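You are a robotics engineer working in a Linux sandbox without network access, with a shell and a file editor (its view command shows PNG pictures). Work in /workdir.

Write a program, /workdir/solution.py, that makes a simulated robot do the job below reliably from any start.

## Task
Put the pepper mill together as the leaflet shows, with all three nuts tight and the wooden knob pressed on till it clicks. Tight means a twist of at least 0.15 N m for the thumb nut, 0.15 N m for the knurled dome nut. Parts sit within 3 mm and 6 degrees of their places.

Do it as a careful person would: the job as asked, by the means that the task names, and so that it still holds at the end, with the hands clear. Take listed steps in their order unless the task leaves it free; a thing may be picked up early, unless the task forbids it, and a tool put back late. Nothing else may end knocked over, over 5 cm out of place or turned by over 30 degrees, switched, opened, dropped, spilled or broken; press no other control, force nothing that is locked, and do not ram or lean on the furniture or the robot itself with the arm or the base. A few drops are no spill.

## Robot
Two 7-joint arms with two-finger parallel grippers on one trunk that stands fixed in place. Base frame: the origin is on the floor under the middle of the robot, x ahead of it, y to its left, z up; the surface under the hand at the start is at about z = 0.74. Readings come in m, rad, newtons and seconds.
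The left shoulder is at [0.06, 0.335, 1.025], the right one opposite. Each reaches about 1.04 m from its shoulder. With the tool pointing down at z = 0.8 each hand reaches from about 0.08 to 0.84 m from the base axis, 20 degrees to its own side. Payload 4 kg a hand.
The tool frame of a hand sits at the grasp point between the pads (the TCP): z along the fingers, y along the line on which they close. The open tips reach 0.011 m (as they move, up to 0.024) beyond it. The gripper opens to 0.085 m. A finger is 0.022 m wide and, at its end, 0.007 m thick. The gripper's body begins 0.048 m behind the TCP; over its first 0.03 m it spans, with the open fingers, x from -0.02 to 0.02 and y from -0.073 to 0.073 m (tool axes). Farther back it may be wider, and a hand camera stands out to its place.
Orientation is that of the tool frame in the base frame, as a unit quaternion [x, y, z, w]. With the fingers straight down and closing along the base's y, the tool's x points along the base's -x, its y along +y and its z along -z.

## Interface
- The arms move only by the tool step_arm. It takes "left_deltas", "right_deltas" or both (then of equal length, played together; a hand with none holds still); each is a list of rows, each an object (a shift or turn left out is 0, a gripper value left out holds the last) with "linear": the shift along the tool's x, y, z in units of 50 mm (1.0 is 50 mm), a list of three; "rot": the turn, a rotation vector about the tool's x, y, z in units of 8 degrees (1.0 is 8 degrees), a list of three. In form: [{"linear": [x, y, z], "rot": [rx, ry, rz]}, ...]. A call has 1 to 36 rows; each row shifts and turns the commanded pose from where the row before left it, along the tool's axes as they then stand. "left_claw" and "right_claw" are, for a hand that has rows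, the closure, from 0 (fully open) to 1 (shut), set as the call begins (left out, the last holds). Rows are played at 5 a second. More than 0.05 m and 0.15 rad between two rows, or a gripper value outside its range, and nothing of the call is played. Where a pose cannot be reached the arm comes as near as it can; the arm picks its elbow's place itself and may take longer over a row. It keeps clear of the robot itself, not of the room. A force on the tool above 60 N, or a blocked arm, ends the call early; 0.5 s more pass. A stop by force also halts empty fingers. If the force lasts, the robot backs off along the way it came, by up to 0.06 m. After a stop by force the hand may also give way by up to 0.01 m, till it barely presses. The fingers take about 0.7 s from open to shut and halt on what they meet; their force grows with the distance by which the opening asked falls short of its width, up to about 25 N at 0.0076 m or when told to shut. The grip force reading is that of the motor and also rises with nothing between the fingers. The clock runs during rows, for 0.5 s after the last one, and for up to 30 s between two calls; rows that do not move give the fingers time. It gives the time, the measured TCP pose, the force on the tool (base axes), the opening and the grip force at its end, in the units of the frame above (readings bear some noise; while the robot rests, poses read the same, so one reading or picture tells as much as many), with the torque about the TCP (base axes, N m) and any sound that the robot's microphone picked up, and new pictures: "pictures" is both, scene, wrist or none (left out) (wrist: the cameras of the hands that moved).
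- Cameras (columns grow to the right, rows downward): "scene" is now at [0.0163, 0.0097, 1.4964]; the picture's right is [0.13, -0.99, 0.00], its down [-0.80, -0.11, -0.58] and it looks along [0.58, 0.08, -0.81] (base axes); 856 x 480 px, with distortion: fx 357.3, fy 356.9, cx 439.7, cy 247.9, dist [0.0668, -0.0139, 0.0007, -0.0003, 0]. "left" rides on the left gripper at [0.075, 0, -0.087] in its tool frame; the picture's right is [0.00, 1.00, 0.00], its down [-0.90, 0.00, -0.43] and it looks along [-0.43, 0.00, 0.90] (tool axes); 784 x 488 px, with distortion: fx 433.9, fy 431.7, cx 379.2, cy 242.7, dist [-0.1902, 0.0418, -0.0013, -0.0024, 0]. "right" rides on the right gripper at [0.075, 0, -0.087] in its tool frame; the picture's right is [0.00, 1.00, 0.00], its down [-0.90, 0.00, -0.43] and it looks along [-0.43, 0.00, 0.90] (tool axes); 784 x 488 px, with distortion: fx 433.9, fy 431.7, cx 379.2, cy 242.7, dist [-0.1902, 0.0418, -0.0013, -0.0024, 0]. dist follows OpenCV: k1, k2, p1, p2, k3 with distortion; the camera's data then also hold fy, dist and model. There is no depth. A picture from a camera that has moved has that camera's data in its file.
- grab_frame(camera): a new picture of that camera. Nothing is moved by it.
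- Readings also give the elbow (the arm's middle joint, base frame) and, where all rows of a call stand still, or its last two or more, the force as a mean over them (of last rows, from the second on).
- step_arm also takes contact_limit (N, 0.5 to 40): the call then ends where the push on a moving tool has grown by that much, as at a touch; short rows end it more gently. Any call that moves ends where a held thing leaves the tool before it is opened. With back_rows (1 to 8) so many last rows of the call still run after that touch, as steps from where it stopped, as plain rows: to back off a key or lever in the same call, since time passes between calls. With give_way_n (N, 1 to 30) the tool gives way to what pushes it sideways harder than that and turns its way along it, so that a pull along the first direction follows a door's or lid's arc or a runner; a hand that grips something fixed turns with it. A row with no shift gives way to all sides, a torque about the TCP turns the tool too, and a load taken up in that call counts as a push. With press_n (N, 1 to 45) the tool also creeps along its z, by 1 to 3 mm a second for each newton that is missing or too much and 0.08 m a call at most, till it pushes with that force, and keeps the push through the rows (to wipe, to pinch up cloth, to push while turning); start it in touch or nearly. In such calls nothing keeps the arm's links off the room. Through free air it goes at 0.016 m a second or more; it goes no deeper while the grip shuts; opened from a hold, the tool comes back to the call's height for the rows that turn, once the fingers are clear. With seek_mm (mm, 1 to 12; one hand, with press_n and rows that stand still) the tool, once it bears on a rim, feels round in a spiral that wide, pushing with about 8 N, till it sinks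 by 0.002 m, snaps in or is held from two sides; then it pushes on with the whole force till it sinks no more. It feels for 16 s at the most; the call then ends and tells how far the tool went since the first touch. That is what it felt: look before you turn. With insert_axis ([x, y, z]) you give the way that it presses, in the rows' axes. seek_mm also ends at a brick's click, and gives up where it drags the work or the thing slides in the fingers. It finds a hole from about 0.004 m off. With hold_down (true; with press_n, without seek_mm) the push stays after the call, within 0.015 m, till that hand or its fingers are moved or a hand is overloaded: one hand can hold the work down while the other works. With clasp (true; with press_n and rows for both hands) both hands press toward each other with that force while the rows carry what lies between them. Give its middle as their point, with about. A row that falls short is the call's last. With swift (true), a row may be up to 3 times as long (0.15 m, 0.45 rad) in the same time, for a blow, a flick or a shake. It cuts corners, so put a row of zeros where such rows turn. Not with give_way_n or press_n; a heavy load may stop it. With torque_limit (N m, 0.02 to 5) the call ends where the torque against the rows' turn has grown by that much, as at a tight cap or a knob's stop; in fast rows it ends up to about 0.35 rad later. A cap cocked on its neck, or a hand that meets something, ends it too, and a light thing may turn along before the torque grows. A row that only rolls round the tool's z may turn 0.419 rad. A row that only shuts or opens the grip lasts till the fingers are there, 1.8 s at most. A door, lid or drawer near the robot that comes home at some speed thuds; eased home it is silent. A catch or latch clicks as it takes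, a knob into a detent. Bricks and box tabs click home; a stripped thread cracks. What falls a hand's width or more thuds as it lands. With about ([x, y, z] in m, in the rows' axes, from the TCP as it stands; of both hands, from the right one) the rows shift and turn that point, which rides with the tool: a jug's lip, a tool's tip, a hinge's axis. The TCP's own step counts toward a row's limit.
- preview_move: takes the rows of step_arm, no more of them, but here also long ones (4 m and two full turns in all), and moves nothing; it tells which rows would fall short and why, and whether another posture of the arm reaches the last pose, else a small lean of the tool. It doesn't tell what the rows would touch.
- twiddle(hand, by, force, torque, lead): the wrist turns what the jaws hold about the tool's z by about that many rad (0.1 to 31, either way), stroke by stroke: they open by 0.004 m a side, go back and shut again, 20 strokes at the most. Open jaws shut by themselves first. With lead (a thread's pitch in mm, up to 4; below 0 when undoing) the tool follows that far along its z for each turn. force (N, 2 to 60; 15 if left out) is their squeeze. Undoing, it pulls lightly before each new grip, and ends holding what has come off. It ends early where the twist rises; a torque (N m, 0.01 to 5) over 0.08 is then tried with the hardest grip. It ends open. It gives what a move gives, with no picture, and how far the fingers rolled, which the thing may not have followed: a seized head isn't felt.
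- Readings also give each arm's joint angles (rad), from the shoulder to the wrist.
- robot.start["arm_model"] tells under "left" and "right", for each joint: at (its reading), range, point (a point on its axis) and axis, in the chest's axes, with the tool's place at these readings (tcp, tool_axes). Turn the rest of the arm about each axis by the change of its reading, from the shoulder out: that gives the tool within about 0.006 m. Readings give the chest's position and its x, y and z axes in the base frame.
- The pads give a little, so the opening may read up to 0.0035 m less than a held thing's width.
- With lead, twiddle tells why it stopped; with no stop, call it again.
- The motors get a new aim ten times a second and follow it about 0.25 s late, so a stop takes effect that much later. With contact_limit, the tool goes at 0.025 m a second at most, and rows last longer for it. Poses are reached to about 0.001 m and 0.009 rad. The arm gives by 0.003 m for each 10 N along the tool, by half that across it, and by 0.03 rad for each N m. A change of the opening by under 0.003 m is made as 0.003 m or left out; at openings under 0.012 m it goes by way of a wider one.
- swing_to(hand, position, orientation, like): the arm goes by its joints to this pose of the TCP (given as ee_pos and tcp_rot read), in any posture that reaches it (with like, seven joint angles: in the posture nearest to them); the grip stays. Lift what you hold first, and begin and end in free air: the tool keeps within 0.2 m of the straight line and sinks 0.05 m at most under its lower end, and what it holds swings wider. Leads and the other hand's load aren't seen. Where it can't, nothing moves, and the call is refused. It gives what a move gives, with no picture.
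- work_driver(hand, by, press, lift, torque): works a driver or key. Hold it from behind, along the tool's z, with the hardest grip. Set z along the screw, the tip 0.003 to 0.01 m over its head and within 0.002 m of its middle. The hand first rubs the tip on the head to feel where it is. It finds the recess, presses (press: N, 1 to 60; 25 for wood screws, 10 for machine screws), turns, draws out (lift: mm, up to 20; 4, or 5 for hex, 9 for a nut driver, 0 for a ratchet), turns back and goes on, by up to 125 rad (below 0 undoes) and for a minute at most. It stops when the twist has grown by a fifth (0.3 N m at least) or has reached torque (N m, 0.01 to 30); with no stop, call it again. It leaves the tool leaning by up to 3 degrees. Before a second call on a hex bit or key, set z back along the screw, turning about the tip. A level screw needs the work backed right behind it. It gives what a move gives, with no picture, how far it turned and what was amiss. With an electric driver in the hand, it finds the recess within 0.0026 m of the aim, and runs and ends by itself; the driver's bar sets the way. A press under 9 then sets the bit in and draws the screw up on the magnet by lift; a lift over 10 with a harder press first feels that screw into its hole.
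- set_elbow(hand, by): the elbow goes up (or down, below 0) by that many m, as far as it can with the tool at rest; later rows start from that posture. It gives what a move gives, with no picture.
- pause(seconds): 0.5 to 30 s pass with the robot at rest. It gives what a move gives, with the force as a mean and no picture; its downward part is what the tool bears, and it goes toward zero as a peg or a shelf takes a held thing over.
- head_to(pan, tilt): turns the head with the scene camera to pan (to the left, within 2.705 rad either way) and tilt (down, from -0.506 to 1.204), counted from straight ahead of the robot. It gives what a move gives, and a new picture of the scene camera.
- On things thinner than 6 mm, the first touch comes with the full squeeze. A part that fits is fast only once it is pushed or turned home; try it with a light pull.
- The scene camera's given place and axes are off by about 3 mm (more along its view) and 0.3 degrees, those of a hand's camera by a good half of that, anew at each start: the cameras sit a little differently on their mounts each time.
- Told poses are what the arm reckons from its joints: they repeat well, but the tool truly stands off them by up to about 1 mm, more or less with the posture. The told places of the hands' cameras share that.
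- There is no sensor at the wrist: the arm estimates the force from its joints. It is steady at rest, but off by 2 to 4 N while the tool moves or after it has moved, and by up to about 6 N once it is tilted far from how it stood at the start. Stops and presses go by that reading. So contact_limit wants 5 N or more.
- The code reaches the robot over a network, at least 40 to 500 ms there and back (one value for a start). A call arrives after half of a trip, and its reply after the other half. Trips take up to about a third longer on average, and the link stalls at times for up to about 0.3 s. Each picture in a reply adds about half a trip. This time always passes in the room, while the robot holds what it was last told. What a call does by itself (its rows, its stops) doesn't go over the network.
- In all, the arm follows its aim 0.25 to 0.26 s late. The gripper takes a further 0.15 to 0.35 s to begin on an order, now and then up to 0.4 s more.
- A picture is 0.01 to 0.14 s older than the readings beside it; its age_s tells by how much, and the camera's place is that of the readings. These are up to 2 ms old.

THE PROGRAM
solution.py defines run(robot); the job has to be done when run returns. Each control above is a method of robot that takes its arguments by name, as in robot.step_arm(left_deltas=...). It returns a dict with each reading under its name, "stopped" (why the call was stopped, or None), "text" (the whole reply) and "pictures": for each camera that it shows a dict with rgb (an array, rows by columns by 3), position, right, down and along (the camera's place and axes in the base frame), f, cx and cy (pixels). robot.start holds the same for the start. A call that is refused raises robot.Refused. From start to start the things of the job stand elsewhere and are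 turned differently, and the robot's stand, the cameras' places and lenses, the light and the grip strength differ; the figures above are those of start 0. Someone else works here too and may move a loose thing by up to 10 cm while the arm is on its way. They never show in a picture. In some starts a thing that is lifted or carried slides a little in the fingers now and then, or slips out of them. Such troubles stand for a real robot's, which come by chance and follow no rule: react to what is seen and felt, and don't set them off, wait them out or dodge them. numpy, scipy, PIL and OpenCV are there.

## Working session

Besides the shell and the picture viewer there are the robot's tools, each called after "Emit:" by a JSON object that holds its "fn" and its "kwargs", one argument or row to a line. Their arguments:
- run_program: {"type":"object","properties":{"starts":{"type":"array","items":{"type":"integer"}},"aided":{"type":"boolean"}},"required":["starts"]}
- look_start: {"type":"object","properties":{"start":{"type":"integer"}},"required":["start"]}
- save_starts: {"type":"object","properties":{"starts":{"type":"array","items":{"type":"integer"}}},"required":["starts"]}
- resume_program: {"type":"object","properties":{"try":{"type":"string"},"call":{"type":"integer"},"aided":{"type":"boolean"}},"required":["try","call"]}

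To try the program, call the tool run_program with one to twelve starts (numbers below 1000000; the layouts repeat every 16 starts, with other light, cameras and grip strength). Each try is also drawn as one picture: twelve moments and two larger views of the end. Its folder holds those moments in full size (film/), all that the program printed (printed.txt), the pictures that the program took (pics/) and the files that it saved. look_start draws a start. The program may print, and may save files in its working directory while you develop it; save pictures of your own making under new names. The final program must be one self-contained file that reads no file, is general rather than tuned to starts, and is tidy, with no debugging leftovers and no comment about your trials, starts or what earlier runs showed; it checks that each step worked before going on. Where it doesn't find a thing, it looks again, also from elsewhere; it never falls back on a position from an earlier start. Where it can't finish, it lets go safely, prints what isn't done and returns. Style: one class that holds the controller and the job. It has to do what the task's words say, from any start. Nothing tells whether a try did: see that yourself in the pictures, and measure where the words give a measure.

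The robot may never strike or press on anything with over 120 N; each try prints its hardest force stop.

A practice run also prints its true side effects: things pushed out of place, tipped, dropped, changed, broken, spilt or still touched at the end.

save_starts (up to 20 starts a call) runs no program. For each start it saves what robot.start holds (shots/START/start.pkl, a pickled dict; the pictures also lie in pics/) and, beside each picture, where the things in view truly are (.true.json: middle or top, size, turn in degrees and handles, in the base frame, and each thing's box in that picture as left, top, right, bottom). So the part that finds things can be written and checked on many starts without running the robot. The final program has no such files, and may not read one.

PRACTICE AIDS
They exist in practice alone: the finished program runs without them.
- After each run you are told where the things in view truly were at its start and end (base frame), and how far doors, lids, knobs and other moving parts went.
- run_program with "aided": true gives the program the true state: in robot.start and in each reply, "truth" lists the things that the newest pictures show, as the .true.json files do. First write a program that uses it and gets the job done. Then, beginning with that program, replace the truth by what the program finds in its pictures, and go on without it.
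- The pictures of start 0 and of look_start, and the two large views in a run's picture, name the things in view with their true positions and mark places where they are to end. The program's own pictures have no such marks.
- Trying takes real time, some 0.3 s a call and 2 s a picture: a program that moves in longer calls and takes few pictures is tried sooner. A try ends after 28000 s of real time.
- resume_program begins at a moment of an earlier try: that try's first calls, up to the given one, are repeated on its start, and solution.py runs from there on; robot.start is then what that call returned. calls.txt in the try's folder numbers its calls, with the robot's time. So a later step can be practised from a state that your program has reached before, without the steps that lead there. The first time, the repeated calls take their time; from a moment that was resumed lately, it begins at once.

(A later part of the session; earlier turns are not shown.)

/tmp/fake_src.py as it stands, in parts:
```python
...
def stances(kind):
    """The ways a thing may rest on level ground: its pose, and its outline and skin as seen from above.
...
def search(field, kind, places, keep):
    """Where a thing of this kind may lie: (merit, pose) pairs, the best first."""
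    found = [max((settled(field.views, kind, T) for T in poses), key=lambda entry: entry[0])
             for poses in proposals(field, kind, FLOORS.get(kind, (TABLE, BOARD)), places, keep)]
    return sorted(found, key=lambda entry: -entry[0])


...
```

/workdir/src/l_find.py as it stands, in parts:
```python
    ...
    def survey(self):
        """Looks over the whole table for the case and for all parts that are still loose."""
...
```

```bash
cd /workdir; for d in runs/013_start*; do echo "$d: $(ls $d | wc -l) files; $(ls -la --time-style=full-iso $d | tail -1 | awk '{print $7}')"; done; ls -la --time-style=full-iso runs/013_start1 runs/013_start4 | head -60; cat runs/013_start4/log.txt | cut -c1-200 | tail -30; (dmesg 2>/dev/null | tail -20)
```

```text
runs/013_start1: 20 files; 15:39:49.881055249
runs/013_start10: 20 files; 15:39:13.719699023
runs/013_start11: 20 files; 15:39:21.009056545
runs/013_start13: 20 files; 15:39:56.459023522
runs/013_start15: 20 files; 15:39:49.117055283
runs/013_start2: 20 files; 15:40:25.919213865
runs/013_start3: 20 files; 15:39:13.633056876
runs/013_start4: 23 files; 15:39:10.894148797
runs/013_start5: 20 files; 15:42:43.856797594
runs/013_start6: 20 files; 15:40:32.960998272
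runs/013_start7: 20 files; 15:40:36.121053172
runs/013_start9: 20 files; 15:40:02.179064496
runs/013_start1:
total 7612
drwxr-xr-x  4 agent agent   4096 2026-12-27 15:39:49.861055249 +0000 .
drwxr-xr-x 43 agent agent   4096 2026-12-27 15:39:45.917055427 +0000 ..
drwxr-xr-x  2 agent agent   4096 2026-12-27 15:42:39.429047634 +0000 .link
-rw-r--r--  1 agent agent   1115 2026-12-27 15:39:10.671350048 +0000 ck_000.pkl
-rw-r--r--  1 agent agent   2935 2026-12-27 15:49:16.681029794 +0000 log.txt
drwxr-xr-x  2 agent agent   4096 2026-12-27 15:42:39.389047636 +0000 pics
-rw-r--r--  1 agent agent      0 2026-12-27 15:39:09.401268622 +0000 printed.txt
-rw-r--r--  1 agent agent 109301 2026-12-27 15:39:08.838899530 +0000 solution.py
-rw-r--r--  1 agent agent 479638 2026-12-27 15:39:10.669287639 +0000 v000l.pkl
-rw-r--r--  1 agent agent 574457 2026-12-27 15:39:10.588188613 +0000 v000r.pkl
-rw-r--r--  1 agent agent 530236 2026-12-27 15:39:10.503075476 +0000 v000s.pkl
-rw-r--r--  1 agent agent 450691 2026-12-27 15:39:14.885056820 +0000 v002l.pkl
-rw-r--r--  1 agent agent 549810 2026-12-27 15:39:16.817056733 +0000 v003r.pkl
-rw-r--r--  1 agent agent 433260 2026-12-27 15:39:21.721056513 +0000 v005l.pkl
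-rw-r--r--  1 agent agent 533927 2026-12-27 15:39:23.637056427 +0000 v006r.pkl
-rw-r--r--  1 agent agent 423941 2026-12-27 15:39:27.787542933 +0000 v008l.pkl
-rw-r--r--  1 agent agent 561924 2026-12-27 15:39:29.777056151 +0000 v009r.pkl
-rw-r--r--  1 agent agent 470109 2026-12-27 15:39:35.096496563 +0000 v011l.pkl
-rw-r--r--  1 agent agent 565130 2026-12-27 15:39:37.257055815 +0000 v012r.pkl
-rw-r--r--  1 agent agent 465370 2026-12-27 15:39:41.045486949 +0000 v014l.pkl
-rw-r--r--  1 agent agent 588028 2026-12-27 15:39:42.771006370 +0000 v015r.pkl
-rw-r--r--  1 agent agent 415470 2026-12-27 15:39:47.843223916 +0000 v017l.pkl
-rw-r--r--  1 agent agent 584285 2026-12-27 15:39:49.881055249 +0000 v018r.pkl

runs/013_start4:
total 8096
drwxr-xr-x  4 agent agent    4096 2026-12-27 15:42:48.617047222 +0000 .
drwxr-xr-x 43 agent agent    4096 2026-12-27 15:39:45.917055427 +0000 ..
-rw-r--r--  1 agent agent     348 1970-01-01 00:00:00.000000000 +0000 calls.txt
-rw-r--r--  1 agent agent    1115 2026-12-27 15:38:34.120008417 +0000 ck_000.pkl
drwxr-xr-x  2 agent agent    4096 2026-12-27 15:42:48.253047238 +0000 film
-rw-r--r--  1 agent agent 1116456 1970-01-01 00:00:00.000000000 +0000 film.png
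-rw-r--r--  1 agent agent    2931 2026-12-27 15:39:50.117055238 +0000 log.txt
drwxr-xr-x  2 agent agent    4096 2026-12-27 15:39:10.810592020 +0000 pics
-rw-r--r--  1 agent agent       0 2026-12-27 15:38:32.561058721 +0000 printed.txt
-rw-r--r--  1 agent agent  109301 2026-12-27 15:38:31.934181322 +0000 solution.py
-rw-r--r--  1 agent agent  455523 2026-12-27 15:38:34.119138157 +0000 v000l.pkl
-rw-r--r--  1 agent agent  492957 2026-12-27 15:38:34.059021748 +0000 v000r.pkl
-rw-r--r--  1 agent agent  557999 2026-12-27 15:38:33.999922313 +0000 v000s.pkl
-rw-r--r--  1 agent agent  414674 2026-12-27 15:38:38.068087602 +0000 v002l.pkl
-rw-r--r--  1 agent agent  466581 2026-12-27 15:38:39.808690492 +0000 v003r.pkl
-rw-r--r--  1 agent agent  419467 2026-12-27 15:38:44.809058171 +0000 v005l.pkl
-rw-r--r--  1 agent agent  446353 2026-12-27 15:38:46.391609775 +0000 v006r.pkl
-rw-r--r--  1 agent agent  429175 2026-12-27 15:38:50.121057932 +0000 v008l.pkl
-rw-r--r--  1 agent agent  482865 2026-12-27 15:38:51.919525504 +0000 v009r.pkl
-rw-r--r--  1 agent agent  456116 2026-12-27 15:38:57.364437910 +0000 v011l.pkl
-rw-r--r--  1 agent agent  478625 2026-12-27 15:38:59.525222828 +0000 v012r.pkl
-rw-r--r--  1 agent agent  474526 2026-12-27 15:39:03.048446671 +0000 v014l.pkl
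-rw-r--r--  1 agent agent  487352 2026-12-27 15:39:04.555722724 +0000 v015r.pkl
-rw-r--r--  1 agent agent  441265 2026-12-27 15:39:08.799682293 +0000 v017l.pkl
-rw-r--r--  1 agent agent  505565 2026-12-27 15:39:10.894148797 +0000 v018r.pkl
   # CHECKPOINT drawer 0 cpu 1
1 t=2.8 w=2 step_arm travel<overview<survey<assemble<persist<build {'left_deltas': 10, 'left_claw': 0.0, 'right_deltas': 10, 'right_claw': 0.0} l:[384.8, 181.8, 1000.3] F[0.5, -0.1, -0.1] g85.2/0.1 q6
2 t=2.8 w=4 grab_frame overview<survey<assemble<persist<build {'camera': 'left'} 
3 t=2.8 w=6 grab_frame overview<survey<assemble<persist<build {'camera': 'right'} 
4 t=6.0 w=8 step_arm travel<overview<survey<assemble<persist<build {'left_deltas': 10, 'left_claw': 0.0, 'right_deltas': 10, 'right_claw': 0.0} l:[390.2, 413.4, 1000.6] F[-1.1, 0.2, 0.0] g85.2/0.0 q67
5 t=6.0 w=11 grab_frame overview<survey<assemble<persist<build {'camera': 'left'} 
6 t=6.0 w=12 grab_frame overview<survey<assemble<persist<build {'camera': 'right'} 
7 t=8.9 w=15 step_arm travel<overview<survey<assemble<persist<build {'left_deltas': 9, 'left_claw': 0.0, 'right_deltas': 9, 'right_claw': 0.0} l:[563.6, 388.3, 995.7] F[-0.2, 1.8, -1.8] g85.2/0.0 q67=
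8 t=8.9 w=16 grab_frame overview<survey<assemble<persist<build {'camera': 'left'} 
9 t=8.9 w=18 grab_frame overview<survey<assemble<persist<build {'camera': 'right'} 
10 t=12.0 w=20 step_arm travel<overview<survey<assemble<persist<build {'left_deltas': 10, 'left_claw': 0.0, 'right_deltas': 10, 'right_claw': 0.0} l:[552.0, 167.0, 995.8] F[1.2, -0.3, -0.7] g85.2/0.1 
11 t=12.0 w=23 grab_frame overview<survey<assemble<persist<build {'camera': 'left'} 
12 t=12.0 w=26 grab_frame overview<survey<assemble<persist<build {'camera': 'right'} 
13 t=14.8 w=28 step_arm travel<overview<survey<assemble<persist<build {'left_deltas': 8, 'left_claw': 0.0, 'right_deltas': 8, 'right_claw': 0.0} l:[677.5, 140.9, 976.3] F[0.2, 1.3, 1.0] g85.2/0.0 q67=
14 t=14.8 w=29 grab_frame overview<survey<assemble<persist<build {'camera': 'left'} 
15 t=14.8 w=31 grab_frame overview<survey<assemble<persist<build {'camera': 'right'} 
16 t=17.9 w=33 step_arm travel<overview<survey<assemble<persist<build {'left_deltas': 10, 'left_claw': 0.0, 'right_deltas': 10, 'right_claw': 0.0} l:[696.9, 350.1, 975.4] F[-2.8, 1.1, 0.5] g85.2/0.2 q
17 t=17.9 w=35 grab_frame overview<survey<assemble<persist<build {'camera': 'left'} 
18 t=17.9 w=37 grab_frame overview<survey<assemble<persist<build {'camera': 'right'} 
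   # calibrate left 0.93 [ 1.5 -1.  -3.2] [0.2 0.3]
   # calibrate right 0.93 [ 0.1 -0.6 -1.7] [0.3 0.4]
   # survey case 0.64 [566.7  65.  740.5] -88.93
```

```bash
cd /workdir; cat src/c_vision.py
```

```text
# ---------------------------------------------------------------- pictures

def glints(brightness, scale):
    """How strongly a small bright spot stands out near each pixel; scale is in pixels a mm."""
    sides = [np.round(7 * scale * heading(a)[:2]).astype(int) for a in (0, 45, 90, 135)]
    around = np.max([np.roll(brightness, side, (0, 1)) + np.roll(brightness, -side, (0, 1)) for side in sides], 0)
    return cv2.dilate(brightness - around / 2, cv2.getStructuringElement(cv2.MORPH_ELLIPSE, (int(22 * scale) | 1,) * 2))


def make_view(picture, correction=np.eye(4)):
    """A picture with its camera's pose, its colour gradients and, at half size, its tones and glints."""
    axes = np.stack([picture["right"], picture["down"], picture["along"]], 1)
    told = pose(np.array(picture["position"]) * 1000, Rotation.from_matrix(axes).as_matrix())
    rgb = cv2.GaussianBlur(picture["rgb"].astype(np.float32), (0, 0), 0.9)
    slopes = [cv2.Sobel(rgb, cv2.CV_32F, dx, 1 - dx, scale=1 / 8) for dx in (1, 0)]
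    level = cv2.GaussianBlur(rgb.mean(2), (0, 0), 3.0) + 25
    grain = float(np.median(np.linalg.norm(slopes[0][::4, ::4], axis=2)))
    tone = np.log(rgb[::2, ::2] + 6) @ np.float32([[1, 0, 0], [-1, 1, 1], [0, -1, 0]])
    tone = np.dstack([tone, glints(tone[..., 2], picture["f"] / max(150, told[2, 3] - TABLE) / 2)])
    return SimpleNamespace(T=told @ correction, told=told, tone=tone, slopes=slopes, screens=[], ignored=None, responses={},
                           faint=np.maximum(0.035 * level, 2.2 * grain), size=np.array(rgb.shape[1::-1]),
                           focal=np.array([picture["f"], picture["fy"]]), dist=np.array(picture["dist"]),
                           centre=np.array([picture["cx"], picture["cy"]]))


def project(view, points, camera=None):
    T = view.T if camera is None else camera
    q = (points - T[:3, 3]) @ T[:3, :3]
    depth = np.maximum(q[..., 2], 1e-3)
    x, y = np.clip(q[..., 0] / depth, -2, 2), np.clip(q[..., 1] / depth, -2, 2)
    k1, k2, p1, p2, k3 = view.dist
    rr = x * x + y * y
    gain = 1 + rr * (k1 + rr * (k2 + rr * k3))
    return np.stack([x * gain + 2 * p1 * x * y + p2 * (rr + 2 * x * x),
                     y * gain + 2 * p2 * x * y + p1 * (rr + 2 * y * y)], -1) * view.focal + view.centre


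def on_level(view, pixels, z):
    """Where the rays through these pixels meet the height z."""
    flat = (np.reshape(pixels, (-1, 1, 2)) - view.centre) / view.focal
    flat = cv2.undistortPointsIter(flat, np.eye(3), view.dist, None, None, (3, 30, 1e-7))[:, 0]
    rays = np.c_[flat, np.ones(len(flat))] @ view.T[:3, :3].T
    return view.T[:3, 3] + rays * ((z - view.T[2, 3]) / np.minimum(rays[:, 2], -0.05))[:, None]


def sample(image, pixels):
    pixels = pixels.astype(np.float32)
    return cv2.remap(image, pixels[..., 0], pixels[..., 1], cv2.INTER_LINEAR, borderMode=cv2.BORDER_REPLICATE)


def in_sight(view, points, screens=()):
    """Which points lie in the picture with none of the (shape, pose) screens before them."""
    pixels = project(view, points)
    seen = ((pixels > 3) & (pixels < view.size - 4)).all(1) & ((points - view.T[:3, 3]) @ view.T[:3, 2] > 20)
    for s, T in [*view.screens, *screens]:
        back = inverse(T)
        if seen.any():
            seen[seen] = ~blocked(s, carry(back, points[seen]), carry(back, view.T[:3, 3]))
    return seen


def outline(view, s, T, screens=(), most=400):
    """The shape's edge samples that show in the view: their indices and weights."""
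    if s is view.ignored:
        return np.zeros(0, int), np.zeros(0)
    eye = carry(inverse(T), view.T[:3, 3])
    sight = unit(eye - s.edges[:, 0])
    first, second = (sight * s.edges[:, 2]).sum(1), (sight * s.edges[:, 3]).sum(1)
    rim = first * second < 0
    crease = (first > 0) & (second > 0) & ((s.edges[:, 2] * s.edges[:, 3]).sum(1) < 0.7)
    length = np.linalg.norm(np.cross(sight, s.edges[:, 1]), axis=1)
    index = np.flatnonzero((rim | crease) & (length > 0.25))
    index = index[np.linspace(0, len(index) - 1, min(len(index), 2 * most)).astype(int)]
    lifted = s.edges[index, 0] + 0.3 * unit(s.edges[index, 2] + s.edges[index, 3]) + 0.5 * sight[index]
    index = index[in_sight(view, carry(T, lifted), [(s, T), *screens])]
    index = index[np.linspace(0, len(index) - 1, min(len(index), most)).astype(int)]
    return index, np.where(rim[index], 1.0, 0.5) * length[index]


def in_picture(view, T, edges):
    """Pixels and normals of edge samples."""
    pixels = project(view, carry(T, edges[:, 0]))
    along = unit(project(view, carry(T, edges[:, 0] + 0.1 * edges[:, 1])) - pixels)
    return pixels, along[:, ::-1] * [1, -1]


def nearest_edges(view, pixels, normals, reach):
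    """Along each normal: how far off the likeliest edge lies, and how clear it is (0 to 1)."""
    offsets = np.arange(-np.ceil(reach) - 1, np.ceil(reach) + 1.1, 0.5)
    track = pixels[:, None] + offsets[:, None] * normals[:, None]
    gx, gy = (sample(g, track) for g in view.slopes)
    nx, ny = normals[:, :1, None], normals[:, 1:, None]
    across, askew = np.linalg.norm(gx * nx + gy * ny, axis=2), np.linalg.norm(gy * nx - gx * ny, axis=2)
    ratio = np.maximum(across - askew, 0) / sample(view.faint, track)
    clarity = (ratio ** 2 / (1 + ratio ** 2))[:, 2:-2]
    before, here, after = across[:, :-4], across[:, 2:-2], across[:, 4:]
    clarity *= (here >= across[:, 1:-3]) & (here > across[:, 3:-1])
    rows = np.arange(len(pixels))
    best = (clarity * np.exp(-(offsets[2:-2] / reach) ** 2)).argmax(1)
    a, b, c = before[rows, best], here[rows, best], after[rows, best]
    return offsets[2 + best] + np.clip(0.5 * (c - a) / np.maximum(2 * b - a - c, 1e-6), -0.5, 0.5), clarity[rows, best]


def support(views, s, T, screens=(), slack=1.2):
    """The share of the shape's edges that the views bear out."""
    found = total = 0.0
    for view in views:
        index, weights = outline(view, s, T, screens)
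        if len(index):
            offsets, clarity = nearest_edges(view, *in_picture(view, T, s.edges[index]), 2.0)
            found += (weights * clarity * np.exp(-0.5 * (offsets / slack) ** 2)).sum()
            total += weights.sum()
    return found / max(total, 12.0)


def nudge(F, x):
    """The motion that turns about the frame F by x[3:6] and shifts along it by x[:3]."""
    return about(F, pose(x[:3]) @ turn(x[3:6]))


def adjust(views, layout, spread, reaches, screens=(), faith=1.0):
    """Finds the parameters x for which the shapes' edges best meet those in the views.

    layout(x) gives the (shape, pose) pairs and each view's camera pose; x is expected
    within spread of zero, and faith weighs the edges against that.
    """
    spread = np.asarray(spread, float)
    x = np.zeros(len(spread))
    for reach in reaches:
        things, cameras = layout(x)
        matches = []
        for v, view in enumerate(views):
            view = SimpleNamespace(**{**vars(view), "T": cameras[v]})
            for k, (s, T) in enumerate(things):
                index, weights = outline(view, s, T, [*screens, *things[:k], *things[k + 1:]])
                if len(index):
                    pixels, normals = in_picture(view, T, s.edges[index])
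                    offsets, clarity = nearest_edges(view, pixels, normals, reach)
                    matches.append((v, k, index, normals, (pixels * normals).sum(1) + offsets, weights * clarity))
        if not matches:
            break

        def misses(values):
            now, lenses = layout(values)
            return np.concatenate([
                (project(views[v], carry(now[k][1], now[k][0].edges[index, 0]), lenses[v]) * normals).sum(1) - aims
                for v, k, index, normals, aims, _ in matches])

        trust = faith * np.concatenate([m[-1] for m in matches])
        start = misses(x)
        slopes = np.stack([(misses(x + 0.01 * e) - start) * 100 for e in np.eye(len(x))], 1) * spread
        step = np.zeros(len(x))
        for _ in range(4):
            weights = trust / (1 + ((start + slopes @ step) / (0.4 * reach)) ** 2) ** 2 / max(1.0, reach / 2) ** 2
            information = slopes.T @ (slopes * weights[:, None]) + np.eye(len(x))
            step = -np.linalg.solve(information, slopes.T @ (weights * start) + x / spread)
        x = x + step * spread
    return x


def refine(views, s, T, spread, reaches, screens=(), F=None, faith=1.0):
    """The pose near T that fits the views; the spread is in the frame F, else about the shape's middle."""
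    cameras, F = [view.T for view in views], T @ pose(s.middle) if F is None else F
    x = adjust(views, lambda x: ([(s, nudge(F, x) @ T)], cameras), spread, reaches, screens, faith)
    return nudge(F, x) @ T


def edge_maps(view, slack):
    """For each of eight directions, how clear an edge lies within slack pixels."""
    if slack not in view.responses:
        gx, gy = view.slopes
        xx, xy, yy = (np.einsum("ijk,ijk->ij", a, b) for a, b in ((gx, gx), (gx, gy), (gy, gy)))
        maps = []
        for a in np.arange(8) * np.pi / 8:
            c, s = np.float32(np.cos(a)), np.float32(np.sin(a))
            power = np.maximum(c * c * xx + 2 * c * s * xy + s * s * yy, 0)
            across, askew = np.sqrt(power), np.sqrt(np.maximum(xx + yy - power, 0))
            ratio = np.maximum(across - 1.5 * askew, 0) / view.faint
            crest = across / (cv2.dilate(across, np.ones((3, 3))) + 1e-3)
            clarity = (ratio ** 2 / (1 + ratio ** 2) * crest ** 2).astype(np.float32)
            if slack > 1:
                clarity = cv2.dilate(clarity, cv2.getStructuringElement(cv2.MORPH_ELLIPSE, (2 * slack - 1,) * 2))
            maps.append((255 * cv2.GaussianBlur(clarity, (0, 0), 0.7 * slack)).astype(np.uint8))
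        view.responses[slack] = np.pad(np.stack(maps), ((0, 0), (1, 1), (1, 1)))
    return view.responses[slack]


def grid(spans, pitch):
    axes = [np.arange(-int(span / pitch), int(span / pitch) + 1) * pitch for span in spans]
    return np.stack(np.meshgrid(*axes), -1).reshape(-1, len(spans))


def sweep(views, s, T, offsets, slack=2, screens=(), most=90):
    """How well the shape's edges meet those in the views when it is moved by each of the offsets."""
    found, total = np.zeros(len(offsets)), 0.0
    for view in views:
        index, weights = outline(view, s, T, screens, most)
        if len(index) < 6:
            continue
        normals = in_picture(view, T, s.edges[index])[1]
        ways = np.round(np.arctan2(normals[:, 1], normals[:, 0]) * 8 / np.pi).astype(int) % 8
        pixels = project(view, carry(T, s.edges[index, 0]) + offsets[:, None])
        u, v = np.moveaxis(np.clip(pixels + 1.5, 0, view.size + 1).astype(int), -1, 0)
        found += edge_maps(view, slack)[ways, v, u] @ weights / 255
        total += weights.sum()
    return found / max(total, 12.0)
```

```bash
cd /workdir; cat src/d_search.py; cat dev/lib.py; cat dev/rec.py
```

```text
# ---------------------------------------------------------------- finding things

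CELL, STOREY = 2.5, 4.0
WIDE = (8, 6, 4, 2.5, 1.5, 1.5)
FROM_ABOVE = SimpleNamespace(T=shift(z=3000) @ turn(X * 180), focal=np.ones(2), centre=np.full(2, 10.0),
                             size=np.full(2, 21), dist=np.zeros(5), screens=[], ignored=None)


def table_tones(view):
    """The colours of the picture where it shows the height of the table top, sorted from grey to yellow."""
    points = np.c_[grid((350, 600), 12) + (600, 50), np.full(59 * 101, TABLE)]
    points = points[in_sight(view, points)]
    if len(points) < 20:
        return view.tone[::8, ::8].reshape(-1, 4)
    tones = sample(view.tone, project(view, points)[None] / 2)[0]
    return tones[tones[:, 1].argsort()]


def balance(view, tint):
    """Makes the view's colours relative to the table top, whose hue in this camera is the tint."""
    tones = table_tones(view)
    whiteness = np.clip((tint[1] - tones[:, 1]) / 0.25, 0, 1)
    view.tone = view.tone - np.float32([*tint, np.percentile(tones[:, 2] - 0.32 * whiteness, 60), 0])


def likeness(tones, kind):
    mean, spread = np.float32(PAINTS[PAINT_OF[kind]])
    colour = np.exp(-0.5 * (((tones[..., :3] - mean) / spread) ** 2).sum(-1))
    if kind == "dome":
        return colour * np.clip(tones[..., 3] / 0.4, 0.3, 1) ** 2
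    return 0.3 + 0.7 * colour if kind == "drawer" else colour


def facing(view, s, T, screens=(), most=120):
    """Points of the shape's skin that face the camera and show in the view."""
    eye = carry(inverse(T), view.T[:3, 3])
    skin = s.skin[(unit(eye - s.skin[:, 0]) * s.skin[:, 1]).sum(1) > 0.45]
    skin = skin[np.linspace(0, len(skin) - 1, min(len(skin), most)).astype(int)]
    points = carry(T, skin[:, 0] + 0.4 * skin[:, 1])
    return points[in_sight(view, points, [(s, T), *screens])]


def paint(views, kind, s, T, screens=()):
    """How well the colours where the shape would show agree with those of a kind."""
    matches = []
    for view in views:
        points = facing(view, s, T, screens)
        if len(points):
            matches.append(likeness(sample(view.tone, project(view, points)[None] / 2)[0], kind))
    return float(np.concatenate(matches).mean()) if matches else 0.0


def merit(views, kind, T, screens=()):
    """How sure it is that a thing of this kind lies at T."""
    s = SHAPES[kind]
    score = support(views, s, T, screens) * min(1.0, 1.5 * paint(views, kind, s, T, screens)) ** 0.7
    if kind == "drawer":
        score *= 0.6 + 0.4 * min(1.0, 2.5 * paint(views, "nut", block(-4, 4, -18.2, -12, 13, 23.2), T, [(s, T)]))
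    return score


@lru_cache(maxsize=None)
def stances(kind):
    """The ways a thing may rest on level ground: its pose, and its outline and skin as seen from above.

    The outline is given in cells, heights and directions, the skin in cells and heights.
    """
    s, found = SHAPES[kind], []
    for tilt in TILTS.get(kind, ANY_TILT):
        T = turn(Y * tilt) @ pose(-s.middle)
        points = carry(T, s.skin[:, 0])
        T = moved(T, -Z * points[:, 2].min())
        index, weights = outline(FROM_ABOVE, s, T)
        weights *= carry(T, s.edges[index, 0])[:, 2] < 140
        even = (np.arange(48) + 0.5) / 48
        edges = s.edges[index[np.searchsorted(np.cumsum(weights), even * weights.sum())]]
        skin = facing(FROM_ABOVE, s, T, most=400)
        skin = skin[skin[:, 2] < 140]
        skin = skin[(even[1::3] * len(skin)).astype(int)]
        first, span = YAWS.get(kind, (0, 360 if tilt % 180 else PERIOD.get(kind, 0)))
        count = max(1, round(np.radians(span) * np.hypot(*points.T[:2]).max() / (2 * CELL)))
        for yaw in first + np.arange(count) * span / count:
            R = turn(Z * yaw)
            runs = edges[:, 1] @ (R @ T)[:3, :3].T
            ways = np.round(np.arctan2(runs[:, 1], runs[:, 0]) * 8 / np.pi) % 8
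            scale = (CELL, CELL, STOREY)
            found.append(SimpleNamespace(
                T=R @ T, group=(tilt, yaw // 90 if kind in PERIOD else 0), skin=np.round(carry(R, skin) / scale).astype(int),
                edges=np.round(np.c_[carry(R @ T, edges[:, 0]) / scale, ways]).astype(int)))
    return found


def level_edges(view, distance):
    """For each pixel: how clear a level edge of each bearing shows, and how much the pixel counts."""
    maps = edge_maps(view, int(np.clip(round(2.0 * view.focal[0] / distance), 2, 5)))[:, 1:-1, 1:-1]
    columns, rows = view.size // 8
    pixels = np.stack(np.meshgrid(np.arange(columns), np.arange(rows)), -1).reshape(-1, 2) * 8.0 + 3.5
    points = on_level(view, pixels, TABLE + 10)
    here, size = project(view, points), tuple(view.size)
    turned = []
    for a in np.arange(8) * 22.5:
        run = project(view, points + heading(a)) - here
        ways = np.round(np.arctan2(run[:, 1], run[:, 0]) * 8 / np.pi + 4).astype(int) % 8
        ways = cv2.resize(ways.astype(np.uint8).reshape(rows, columns), size, interpolation=cv2.INTER_NEAREST)
        turned.append(np.take_along_axis(maps, ways[None], 0)[0])
    rays = view.T[:3, 3] - points
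    worth = in_sight(view, points) * unit(rays)[:, 2] ** 2 * view.focal[0] / np.linalg.norm(rays, axis=1)
    worth = cv2.erode(np.float32(worth).reshape(rows, columns), np.ones((3, 3)))
    return np.stack(turned[:4], -1), np.stack(turned[4:], -1), cv2.resize(worth, size)


def evidence(views, centre, spans):
    """A grid of cells round the centre, and a function that tells for one storey above the table
    what the views agree on there: edges of each bearing, and the colour."""
    xs, ys = (c + np.arange(-round(span / CELL), round(span / CELL) + 1) * CELL for c, span in zip(centre, spans))
    sources = [(view, *level_edges(view, view.T[2, 3] - TABLE)) for view in views]

    @lru_cache(maxsize=None)
    def storey(k):
        points = np.stack(np.broadcast_arrays(xs[:, None], ys, TABLE + STOREY * k), -1).astype(np.float32)
        edges, tones = (np.zeros((len(xs), len(ys), depth), np.float32) for depth in (8, 4))
        total = np.full((len(xs), len(ys), 1), 1e-3, np.float32)
        for view, first, second, worth in sources:
            pixels = project(view, points)
            inside = ((pixels > 0) & (pixels < view.size - 1)).all(-1)
            weight = (sample(worth, pixels) * inside)[..., None]
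            edges += weight * np.concatenate([sample(first, pixels), sample(second, pixels)], -1)
            tones += weight * sample(view.tone, pixels / 2)
            total += weight
        return np.moveaxis(edges / (total + 0.15), -1, 0).astype(np.uint8, order="C"), tones / total

    return SimpleNamespace(xs=xs, ys=ys, storey=storey, views=views)


def added(layers, shifts):
    """The sum of maps, each read at an offset in cells."""
    total = np.zeros(layers[0].shape, np.uint16)
    rows, columns = total.shape
    for layer, (i, j) in zip(layers, shifts):
        if abs(i) < rows and abs(j) < columns:
            total[max(0, -i):rows - max(0, i), max(0, -j):columns - max(0, j)] += \
                layer[max(0, i):rows + min(0, i), max(0, j):columns + min(0, j)]
    return total


def proposals(field, kind, floors, places, keep):
    """Likely poses of a thing in the field: the best few stances at each of the best places."""
    colour = lru_cache(maxsize=None)(lambda k: (255 * likeness(field.storey(k)[1], kind)).astype(np.uint8))
    best = {}
    for floor in floors:
        base = round((floor - TABLE) / STOREY)
        for stance in stances(kind):
            edges = added([field.storey(base + k)[0][way] for _, _, k, way in stance.edges], stance.edges[:, :2])
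            skin = added([colour(base + k) for k in stance.skin[:, 2]], stance.skin[:, :2])
            score = edges * np.sqrt(skin, dtype=np.float32)
            top, which, poses = best.setdefault(stance.group, (0 * score, np.zeros(score.shape, np.int16), []))
            which[score > top] = len(poses)
            np.maximum(top, score, out=top)
            poses.append(moved(stance.T, Z * floor))
    overall = np.max([top for top, _, _ in best.values()], 0)
    apart = max(6, int(np.ptp(SHAPES[kind].skin[:, 0, :2], axis=0).min() * 0.6 / CELL))
    for _ in range(places):
        i, j = np.unravel_index(overall.argmax(), overall.shape)
        overall[max(0, i - apart):i + apart + 1, max(0, j - apart):j + apart + 1] = 0
        near, choices = (slice(max(0, i - 4), i + 5), slice(max(0, j - 4), j + 5)), []
        for (tilt, _), (top, which, poses) in best.items():
            a, b = np.unravel_index(top[near].argmax(), top[near].shape)
            spot = (field.xs[near[0]][a], field.ys[near[1]][b], 0)
            choices.append((top[near][a, b] * (1.15 if tilt == 0 else 1), moved(poses[which[near][a, b]], spot)))
        yield [T for _, T in sorted(choices, key=lambda choice: -choice[0])[:keep]]


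def settled(views, kind, T, screens=()):
    """The pose near T that fits the views best, and its merit."""
    s = SHAPES[kind]
    sharpness = [len(facing(view, s, T, screens, 30)) * view.focal[0] / norm(view.T[:3, 3] - T[:3, 3])
                 for view in views]
    views = [views[k] for k in np.argsort(sharpness)[::-1][:4] if sharpness[k] > 0.2 * max(sharpness)]
    spin = 8 if kind in PERIOD or kind == "dome" else 0.01
    trials = []
    for start in [T, T @ turn(Z * 22.5)] if kind == "dome" else [T]:
        if abs(T[2, 2]) > 0.999:
            P = refine(views, s, start, (5, 5, 2, 0.05, 0.05, spin), WIDE, screens)
            trials.append((merit(views, kind, P, screens), P))
        if kind not in YAWS and kind != "board":
            P = refine(views, s, start, (5, 5, 4, 12, 12, spin), WIDE, screens)
            trials.append((0.9 * merit(views, kind, P, screens), P))
    return max(trials, key=lambda trial: trial[0])


def search(field, kind, places, keep):
    """Where a thing of this kind may lie: (merit, pose) pairs, the best first."""
    found = [max((settled(field.views, kind, T) for T in poses), key=lambda entry: entry[0])
             for poses in proposals(field, kind, FLOORS.get(kind, (TABLE, BOARD)), places, keep)]
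    return sorted(found, key=lambda entry: -entry[0])


def upright_shaft(views, T):
    """The shaft where it stands in its holder near T: its merit and pose."""
    s, offsets = SHAPES["shaft"], grid((16, 16, 0), 1.0)
    T = moved(T, offsets[sweep(views, joined(s, SHAPES["holder"]), T, offsets, 2).argmax()])
    screens = [(SHAPES["holder"], T)]
    T = refine(views, s, T, (2, 2, 1, 1.5, 1.5, 0.01), (3, 2, 1.5), screens)
    return merit(views, "shaft", T, screens), T


def overlap(first, A, second, B):
    """Whether a good part of either thing lies within the other's bounds."""
    if {first, second} in ({"rib", "bridge"}, {"rib", "crank"}, {"holder", "shaft"}):
        return False
    for s, t, T in ((SHAPES[first], SHAPES[second], inverse(B) @ A), (SHAPES[second], SHAPES[first], inverse(A) @ B)):
        inside = abs(carry(T, s.skin[::7, 0]) - t.middle) < np.ptp(t.skin[:, 0], axis=0) / 2 + 1
        if inside.all(1).mean() > 0.12:
            return True
    return False


def clutter(field, known):
    """Points over the large coloured things in the field that are none of the known ones."""
    strange = np.uint8(abs(field.storey(6)[1][..., 0]) > 0.25)
    count, labels = cv2.connectedComponents(cv2.morphologyEx(strange, cv2.MORPH_OPEN, np.ones((15, 15))))
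    found = [np.zeros((0, 3))]
    for label in range(1, count):
        i, j = np.nonzero(labels == label)
        points = np.c_[field.xs[i], field.ys[j], np.full(len(i), TABLE + 50)]
        if all(norm(points.mean(0)[:2] - carry(T, SHAPES[kind].middle)[:2]) > 60 for kind, T in known):
            found.append(points)
    return np.concatenate(found)


# ---------------------------------------------------------------- gauging the mill

# How things may have moved: the likely spread of their shift and turn, the shifts and turns
# to try, and the toll for each mm or degree of them.
FREEDOMS = {
    "case": ((2, 2, 1.5, 0.25, 0.25, 1.5), grid((16, 16, 2), 2), [Z * a for a in range(-9, 10, 3)], 0.004),
    "glimpse": ((1.5, 1.5, 1, 0.2, 0.2, 0.5), grid((4.5, 4.5, 0), 1.5), [0 * Z], 0.01),
    "taken": ((1.5, 1, 1.5, 1.5, 3, 1.5), grid((12, 4.5, 24), 1.5) + 9 * Z, [Y * a for a in range(-16, 17, 4)], 0.003),
    "held": ((1, 0.7, 1, 1, 1.5, 1), grid((9, 3, 12), 1.5), [Y * a for a in range(-12, 13, 4)], 0.008),
    "resting": ((1.5, 1.5, 1.5, 1.5, 1.5, 1.5), grid((6, 6, 9), 1.5), [0 * Z], 0.006),
    "drawer": ((1.5, 2, 1.5, 3, 0.7, 1.5), grid((3, 12, 9), 1.5), [X * a for a in range(-8, 9, 4)], 0.002),
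    "shaft": ((0.3, 0.3, 0.5, 1.2, 1.2, 0.05), [0 * Z], grid((5, 5, 0), 1.6), 0.01),
    "crank": ((0.8, 0.8, 0.8, 1.5, 3, 3), [0 * Z], grid((0, 9, 21), 3), 0.003),
}
FAITH = 0.5
CAMERA_SPREAD = (1.5, 1.5, 1.5, 0.3, 0.3, 0.3)


def apart(A, B, F):
    """How far two poses differ, in mm at the frame F and in degrees together."""
    change = inverse(F) @ A @ inverse(B) @ F
    return norm(change[:3, 3]) + norm(turn_vector(change))


def regained(views, s, T, F, freedom, screens):
    """The fit that the views bear out best, less a toll for how far it lies from T."""
    spread, offsets, turns, toll = FREEDOMS[freedom]
    offsets, trials = offsets @ F[:3, :3].T, []
    for vector in turns:
        P = about(F, turn(vector)) @ T
        scores = sweep(views, s, P, offsets, 2, screens, 150) - toll * (np.linalg.norm(offsets, axis=1) + norm(vector))
        for _ in range(min(2, len(offsets))):
            trials.append((scores.max(), moved(P, offsets[scores.argmax()])))
            scores[np.linalg.norm(offsets - offsets[scores.argmax()], axis=1) < 2.5] = -1
    starts = [T, *(P for _, P in sorted(trials, key=lambda trial: -trial[0])[:3])]
    fits = [refine(views, s, P, spread, (4, 3, 2, 1.5), screens, F, FAITH) for P in starts]
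    return max(fits, key=lambda P: support(views, s, P, screens) - toll * apart(P, T, F))


def gauged(own, watcher, things, fresh):
    """Fits the mill and the parts on and over it to two views; returns their poses and supports.

    Each thing is a shape, its pose, a frame relative to that pose, and its freedom in that frame.
    The mill comes first, and all but what is held ride on it. The working hand's own camera sets
    the frame; the watcher's may be a little off, the more so when it is fresh at its place.
    """
    views, (shapes, poses, frames, freedoms) = [own, watcher], map(list, zip(*things))
    rides = [freedom not in ("taken", "held") for freedom in freedoms]

    def others(k):
        return [(s, T) for j, (s, T) in enumerate(zip(shapes, poses)) if j != k]

    def change_of(k, seen_by, freedom):
        return regained(seen_by, shapes[k], poses[k], poses[k] @ frames[k], freedom, others(k)) @ inverse(poses[k])

    def move_mill(change):
        poses[:] = [change @ T if riding else T for riding, T in zip(rides, poses)]

    def layout(x):
        moves = [nudge(T @ F, x[6 + 6 * k:]) for k, (T, F) in enumerate(zip(poses, frames))]
        moves = [moves[0] @ move if k and rides[k] else move for k, move in enumerate(moves)]
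        cameras = [own.T, nudge(poses[0] @ shift(z=110), x) @ watcher.T]
        return [(s, move @ T) for s, move, T in zip(shapes, moves, poses)], cameras

    change = change_of(0, [watcher], "case")
    if fresh and apart(change, np.eye(4), poses[0] @ frames[0]) < 7:
        watcher.T = inverse(change) @ watcher.T
    else:
        move_mill(change)
    change = change_of(0, [own], "glimpse")
    watcher.T = change @ watcher.T
    move_mill(change)
    for k in range(1, len(things)):
        poses[k] = change_of(k, views, freedoms[k]) @ poses[k]
    spread = np.concatenate([CAMERA_SPREAD, *(FREEDOMS[freedom][0] for freedom in freedoms)])
    fits, (_, watcher.T) = layout(adjust(views, layout, spread, (3, 2, 1.5), faith=FAITH))
    poses[:] = [T for _, T in fits]
    return poses, [support(views, s, T, others(k)) for k, (s, T) in enumerate(fits)]

import glob,pickle,sys,time,json
_src=''.join(open(f).read() for f in sorted(glob.glob('/workdir/src/[a-y]_*.py'))); open('/tmp/lib_src.py','w').write(_src); exec(compile(_src,'/tmp/lib_src.py','exec'))
from meas import L,tile
np.set_printoptions(precision=2,suppress=True,linewidth=200)
NAMES={'pepper mill case':'case','mill drawer':'drawer','square outer burr':'burr','mill shaft':'shaft','cone burr':'cone','copper hopper':'hopper','mill bridge':'bridge','brass bush':'bush','steel collar':'collar','mill crank':'crank','thumb nut':'nut','knurled dome nut':'dome','wooden crank knob':'knob'}
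MID={'case':(0,5,67.5),'drawer':(0,44.5,17),'burr':(0,0,15),'shaft':(0,0,54.5),'cone':(0,0,21),'hopper':(0,0,20),'bridge':(0,0,4),'bush':(0,0,8.5),'collar':(0,0,4),'crank':(37.5,0,13),'nut':(0,0,7),'dome':(0,0,9.5),'knob':(0,0,17)}
def tpose(t):
    k=NAMES[t['name']]; return pose(np.array(t['centre'])*1000)@turn(Z*t['yaw'])@pose(-np.array(MID[k],float))
def toolT(st,h): return pose(np.array(st[h+'_ee_pos'])*1000,Rotation.from_quat(st[h+'_tcp_rot']).as_matrix())
def loadview(f,h=None,corr=np.eye(4)):
    a=L(f); v=make_view(a['pic'],corr); v.raw=a['pic']['rgb']; v.truth=a.get('truth'); v.st=a['st']
    v.screens=[(gripper(a['st'][k+'_finger_gap']*1000),toolT(a['st'],k)) for k in('left','right')]
    return v
def overlay(v,things,size=420,pad=12,screens=(),gamma=0.7,box=None,dots=True):
    pts=[]
    for k,(s,T) in enumerate(things):
        p,w=outline(v,s,T,[*screens,*things[:k],*things[k+1:]])
        if len(p):
            px,n=in_picture(v,T,s.edges[p]); o,c=nearest_edges(v,px,n,2.0); pts.append(np.c_[px,o,c])
    pts=np.concatenate(pts) if pts else np.array([[392,244,0,0.]])
    lo,hi=(pts[:,:2].min(0)-pad,pts[:,:2].max(0)+pad) if box is None else (np.array(box[:2]),np.array(box[2:]))
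    k=size/max(hi-lo); c=(lo+hi)/2; wh=np.ceil((hi-lo)*k).astype(int)
    M=np.array([[-k,0,wh[0]/2+k*c[0]],[0,-k,wh[1]/2+k*c[1]]])
    im=cv2.warpAffine((255*(v.raw/255.)**gamma).astype(np.uint8),M,tuple(wh),flags=cv2.INTER_CUBIC)
    for x,y,o,cl in pts if dots else []:
        q=M@[x,y,1]; cv2.circle(im,(int(q[0]*16),int(q[1]*16)),16,(0,255,0) if abs(o)<0.8 and cl>0.3 else (255,0,255) if cl>0.3 else (0,120,255),-1,cv2.LINE_AA,4)
    return im
def label(im,t):
    cv2.putText(im,t,(2,12),0,0.45,(0,0,0),3); cv2.putText(im,t,(2,12),0,0.45,(255,255,0),1); return im
def show(T): return f"p{T[:3,3]} tilt {angle(T[:3,2],Z):.1f} yaw {bearing(T[:3,0]):.1f}"

def startview(s,h):
    st=pickle.load(open(f'/workdir/shots/{s}/start.pkl','rb')); v=make_view(st['pictures'][h]); v.raw=st['pictures'][h]['rgb']; v.st=st; return v
class Rec(MillBuilder):
    """a recorded run: views with calibrated mounts"""
    def __init__(s,d):
        s.d=d='/workdir/runs/'+d; s.files=sorted(glob.glob(d+'/v[0-9]*.pkl')); s.mount={h:np.eye(4) for h in HANDS}; s.tint={}
        ck=sorted(glob.glob(d+'/ck_*.pkl')); v=pickle.load(open(ck[-1],'rb')) if ck else {}
        if isinstance(v,dict) and v.get('tint'): s.mount,s.tint=v['mount'],v['tint']; return
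        for h in HANDS:
            vs=[s.view(f) for f in [f for f in s.files if f[-5]==h[0]][:3]]; s.state=vs[0].st; s.calibrate(h,vs)
    def say(s,*a): pass
    def view(s,f):
        if not isinstance(f,str): f=[x for x in s.files if int(x[-8:-5])==f and x[-5]!='s'][0]
        h={'l':'left','r':'right'}[f[-5]]; v=loadview(f,corr=s.mount[h]); v.tool=toolT(v.st,h); v.hand=h; v.n=int(f[-8:-5])
        if h in s.tint: balance(v,s.tint[h])
        return v


import pickle as _pickle, time as _time, sys as _sys
class _Recorder:
    def __init__(s, robot):
        s._r = robot; s.start = robot.start; s.Refused = robot.Refused; s.n = 0; s.st = dict(robot.start); s.t0 = _time.time()
        s.log = open('log.txt', 'w'); s._save(robot.start, 'start')
    def _save(s, o, who):
        for c, p in (o.get('pictures') or {}).items():
            q = {k: v for k, v in p.items() if k != 'rgb'}; q['png'] = cv2.imencode('.png', p['rgb'], [16, 3])[1]
            _pickle.dump({'pic': q, 'truth': o.get('truth'), 'who': who, 'st': {k: v for k, v in s.st.items() if k not in ('pictures', 'text', 'truth')}}, open(f'v{s.n:03d}{c[0]}.pkl', 'wb'))
    def __getattr__(s, name):
        def call(**k):
            f = _sys._getframe(1); who = []
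            while f and len(who) < 7 and f.f_code.co_name != 'run': who.append(f.f_code.co_name); f = f.f_back
            who = '<'.join(w for w in who if w not in ('play', 'go', 'look', '<lambda>', '<listcomp>', '<genexpr>'))
            s.n += 1
            try: o = getattr(s._r, name)(**k)
            except Exception as e:
                print(s.n, name, who, 'REFUSED', e, file=s.log, flush=True); raise
            s.st.update(o); s._save(o, who)
            args = {a: (len(b) if a.endswith('deltas') else round(b, 3) if isinstance(b, float) else b) for a, b in k.items()}
            hs = [h for h in ('left', 'right') if h + '_deltas' in k or k.get('hand') == h]
            known = ('ee_pos', 'tcp_rot', 'force', 'moment', 'finger_gap', 'joint angles', 'elbow', 'chest position', 'chest axes', 'head pan, tilt', 'time')
            extra = [l for l in o.get('text', '').split('\n') if not l.split(':')[0].endswith(known) and 'allow a turn' not in l] if name != 'grab_frame' else []
            print(s.n, f"t={s.st['time']} w={_time.time() - s.t0:.0f}", name, who, args, *[f"{h[0]}:{np.round(np.array(s.st[h + '_ee_pos']) * 1000, 1).tolist()} F{s.st[h + '_force']} g{s.st[h + '_finger_gap'] * 1000:.1f}/{s.st[h + '_gripper_force']} q67={s.st[h + '_joint angles'][5:]}" for h in hs], 'STOP ' + str(o['stopped']) if o.get('stopped') else '', *extra, file=s.log, flush=True)
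            return o
        return call
```

```bash
cd /workdir; python3 - <<'E'
s=open('/tmp/mem.py').read()
s=s.replace("_ev=evidence; fields=[]","import lib\n_ev=evidence; fields=[]").replace("r.survey(); rss('end')","lib.evidence=evidence; _se=search\ndef search(f,k,*a):\n    o=_se(f,k,*a); rss((k,len(fields[-1]),len(stances(k)))); return o\nlib.search=search; r.say=lambda *a:0\nr.survey(); rss('end')")
open('/tmp/mem.py','w').write(s)
E
dev/py /tmp/mem.py; grep -h "^wall" runs/012*/printed.txt
```

```text
start 88 MB shared 44 peak 88 1
rec 145 MB shared 50 peak 211 4
views 204 MB shared 50 peak 211 5
evidence 246 MB shared 50 peak 245 8
('case', 7, 40) 257 MB shared 50 peak 257 11
('board', 7, 53) 257 MB shared 50 peak 257 12
('bridge', 9, 40) 300 MB shared 50 peak 300 15
('leaflet', 26, 31) 338 MB shared 50 peak 338 20
evidence 288 MB shared 50 peak 338 23
('drawer', 10, 100) 303 MB shared 50 peak 338 29
('burr', 12, 40) 309 MB shared 50 peak 338 31
('shaft', 17, 69) 318 MB shared 50 peak 338 34
('cone', 20, 119) 328 MB shared 50 peak 338 37
('hopper', 27, 117) 341 MB shared 50 peak 340 42
('bridge', 27, 40) 341 MB shared 50 peak 340 45
('nut', 27, 70) 341 MB shared 50 peak 340 48
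('bush', 27, 70) 341 MB shared 50 peak 340 51
('collar', 27, 23) 341 MB shared 50 peak 340 52
('crank', 27, 61) 341 MB shared 50 peak 341 55
('dome', 27, 73) 341 MB shared 50 peak 341 59
('knob', 27, 97) 341 MB shared 50 peak 341 62
end 281 MB shared 51 peak 343 62
[[0, 1, 2, 3, 4, 5, 6, 7, 8, 9, 10, 12, 14, 15, 16, 18, 19, 21, 22, 25, 28, 29, 30, 32, 33, 34], [0, 1, 2, 3, 4, 5, 6, 7, 8, 9, 10, 11, 12, 13, 14, 15, 16, 17, 18, 19, 20, 21, 22, 24, 26, 27, 29]]
freed 281 MB shared 51 peak 343 62
wall 4606 cpu 314 calls 709 done 12
wall 1001 cpu 119 calls 179 done 0
wall 1831 cpu 249 calls 381 done 4
wall 1073 cpu 138 calls 209 done 2
wall 1851 cpu 234 calls 349 done 4
wall 1734 cpu 599 calls 275 done 0
```

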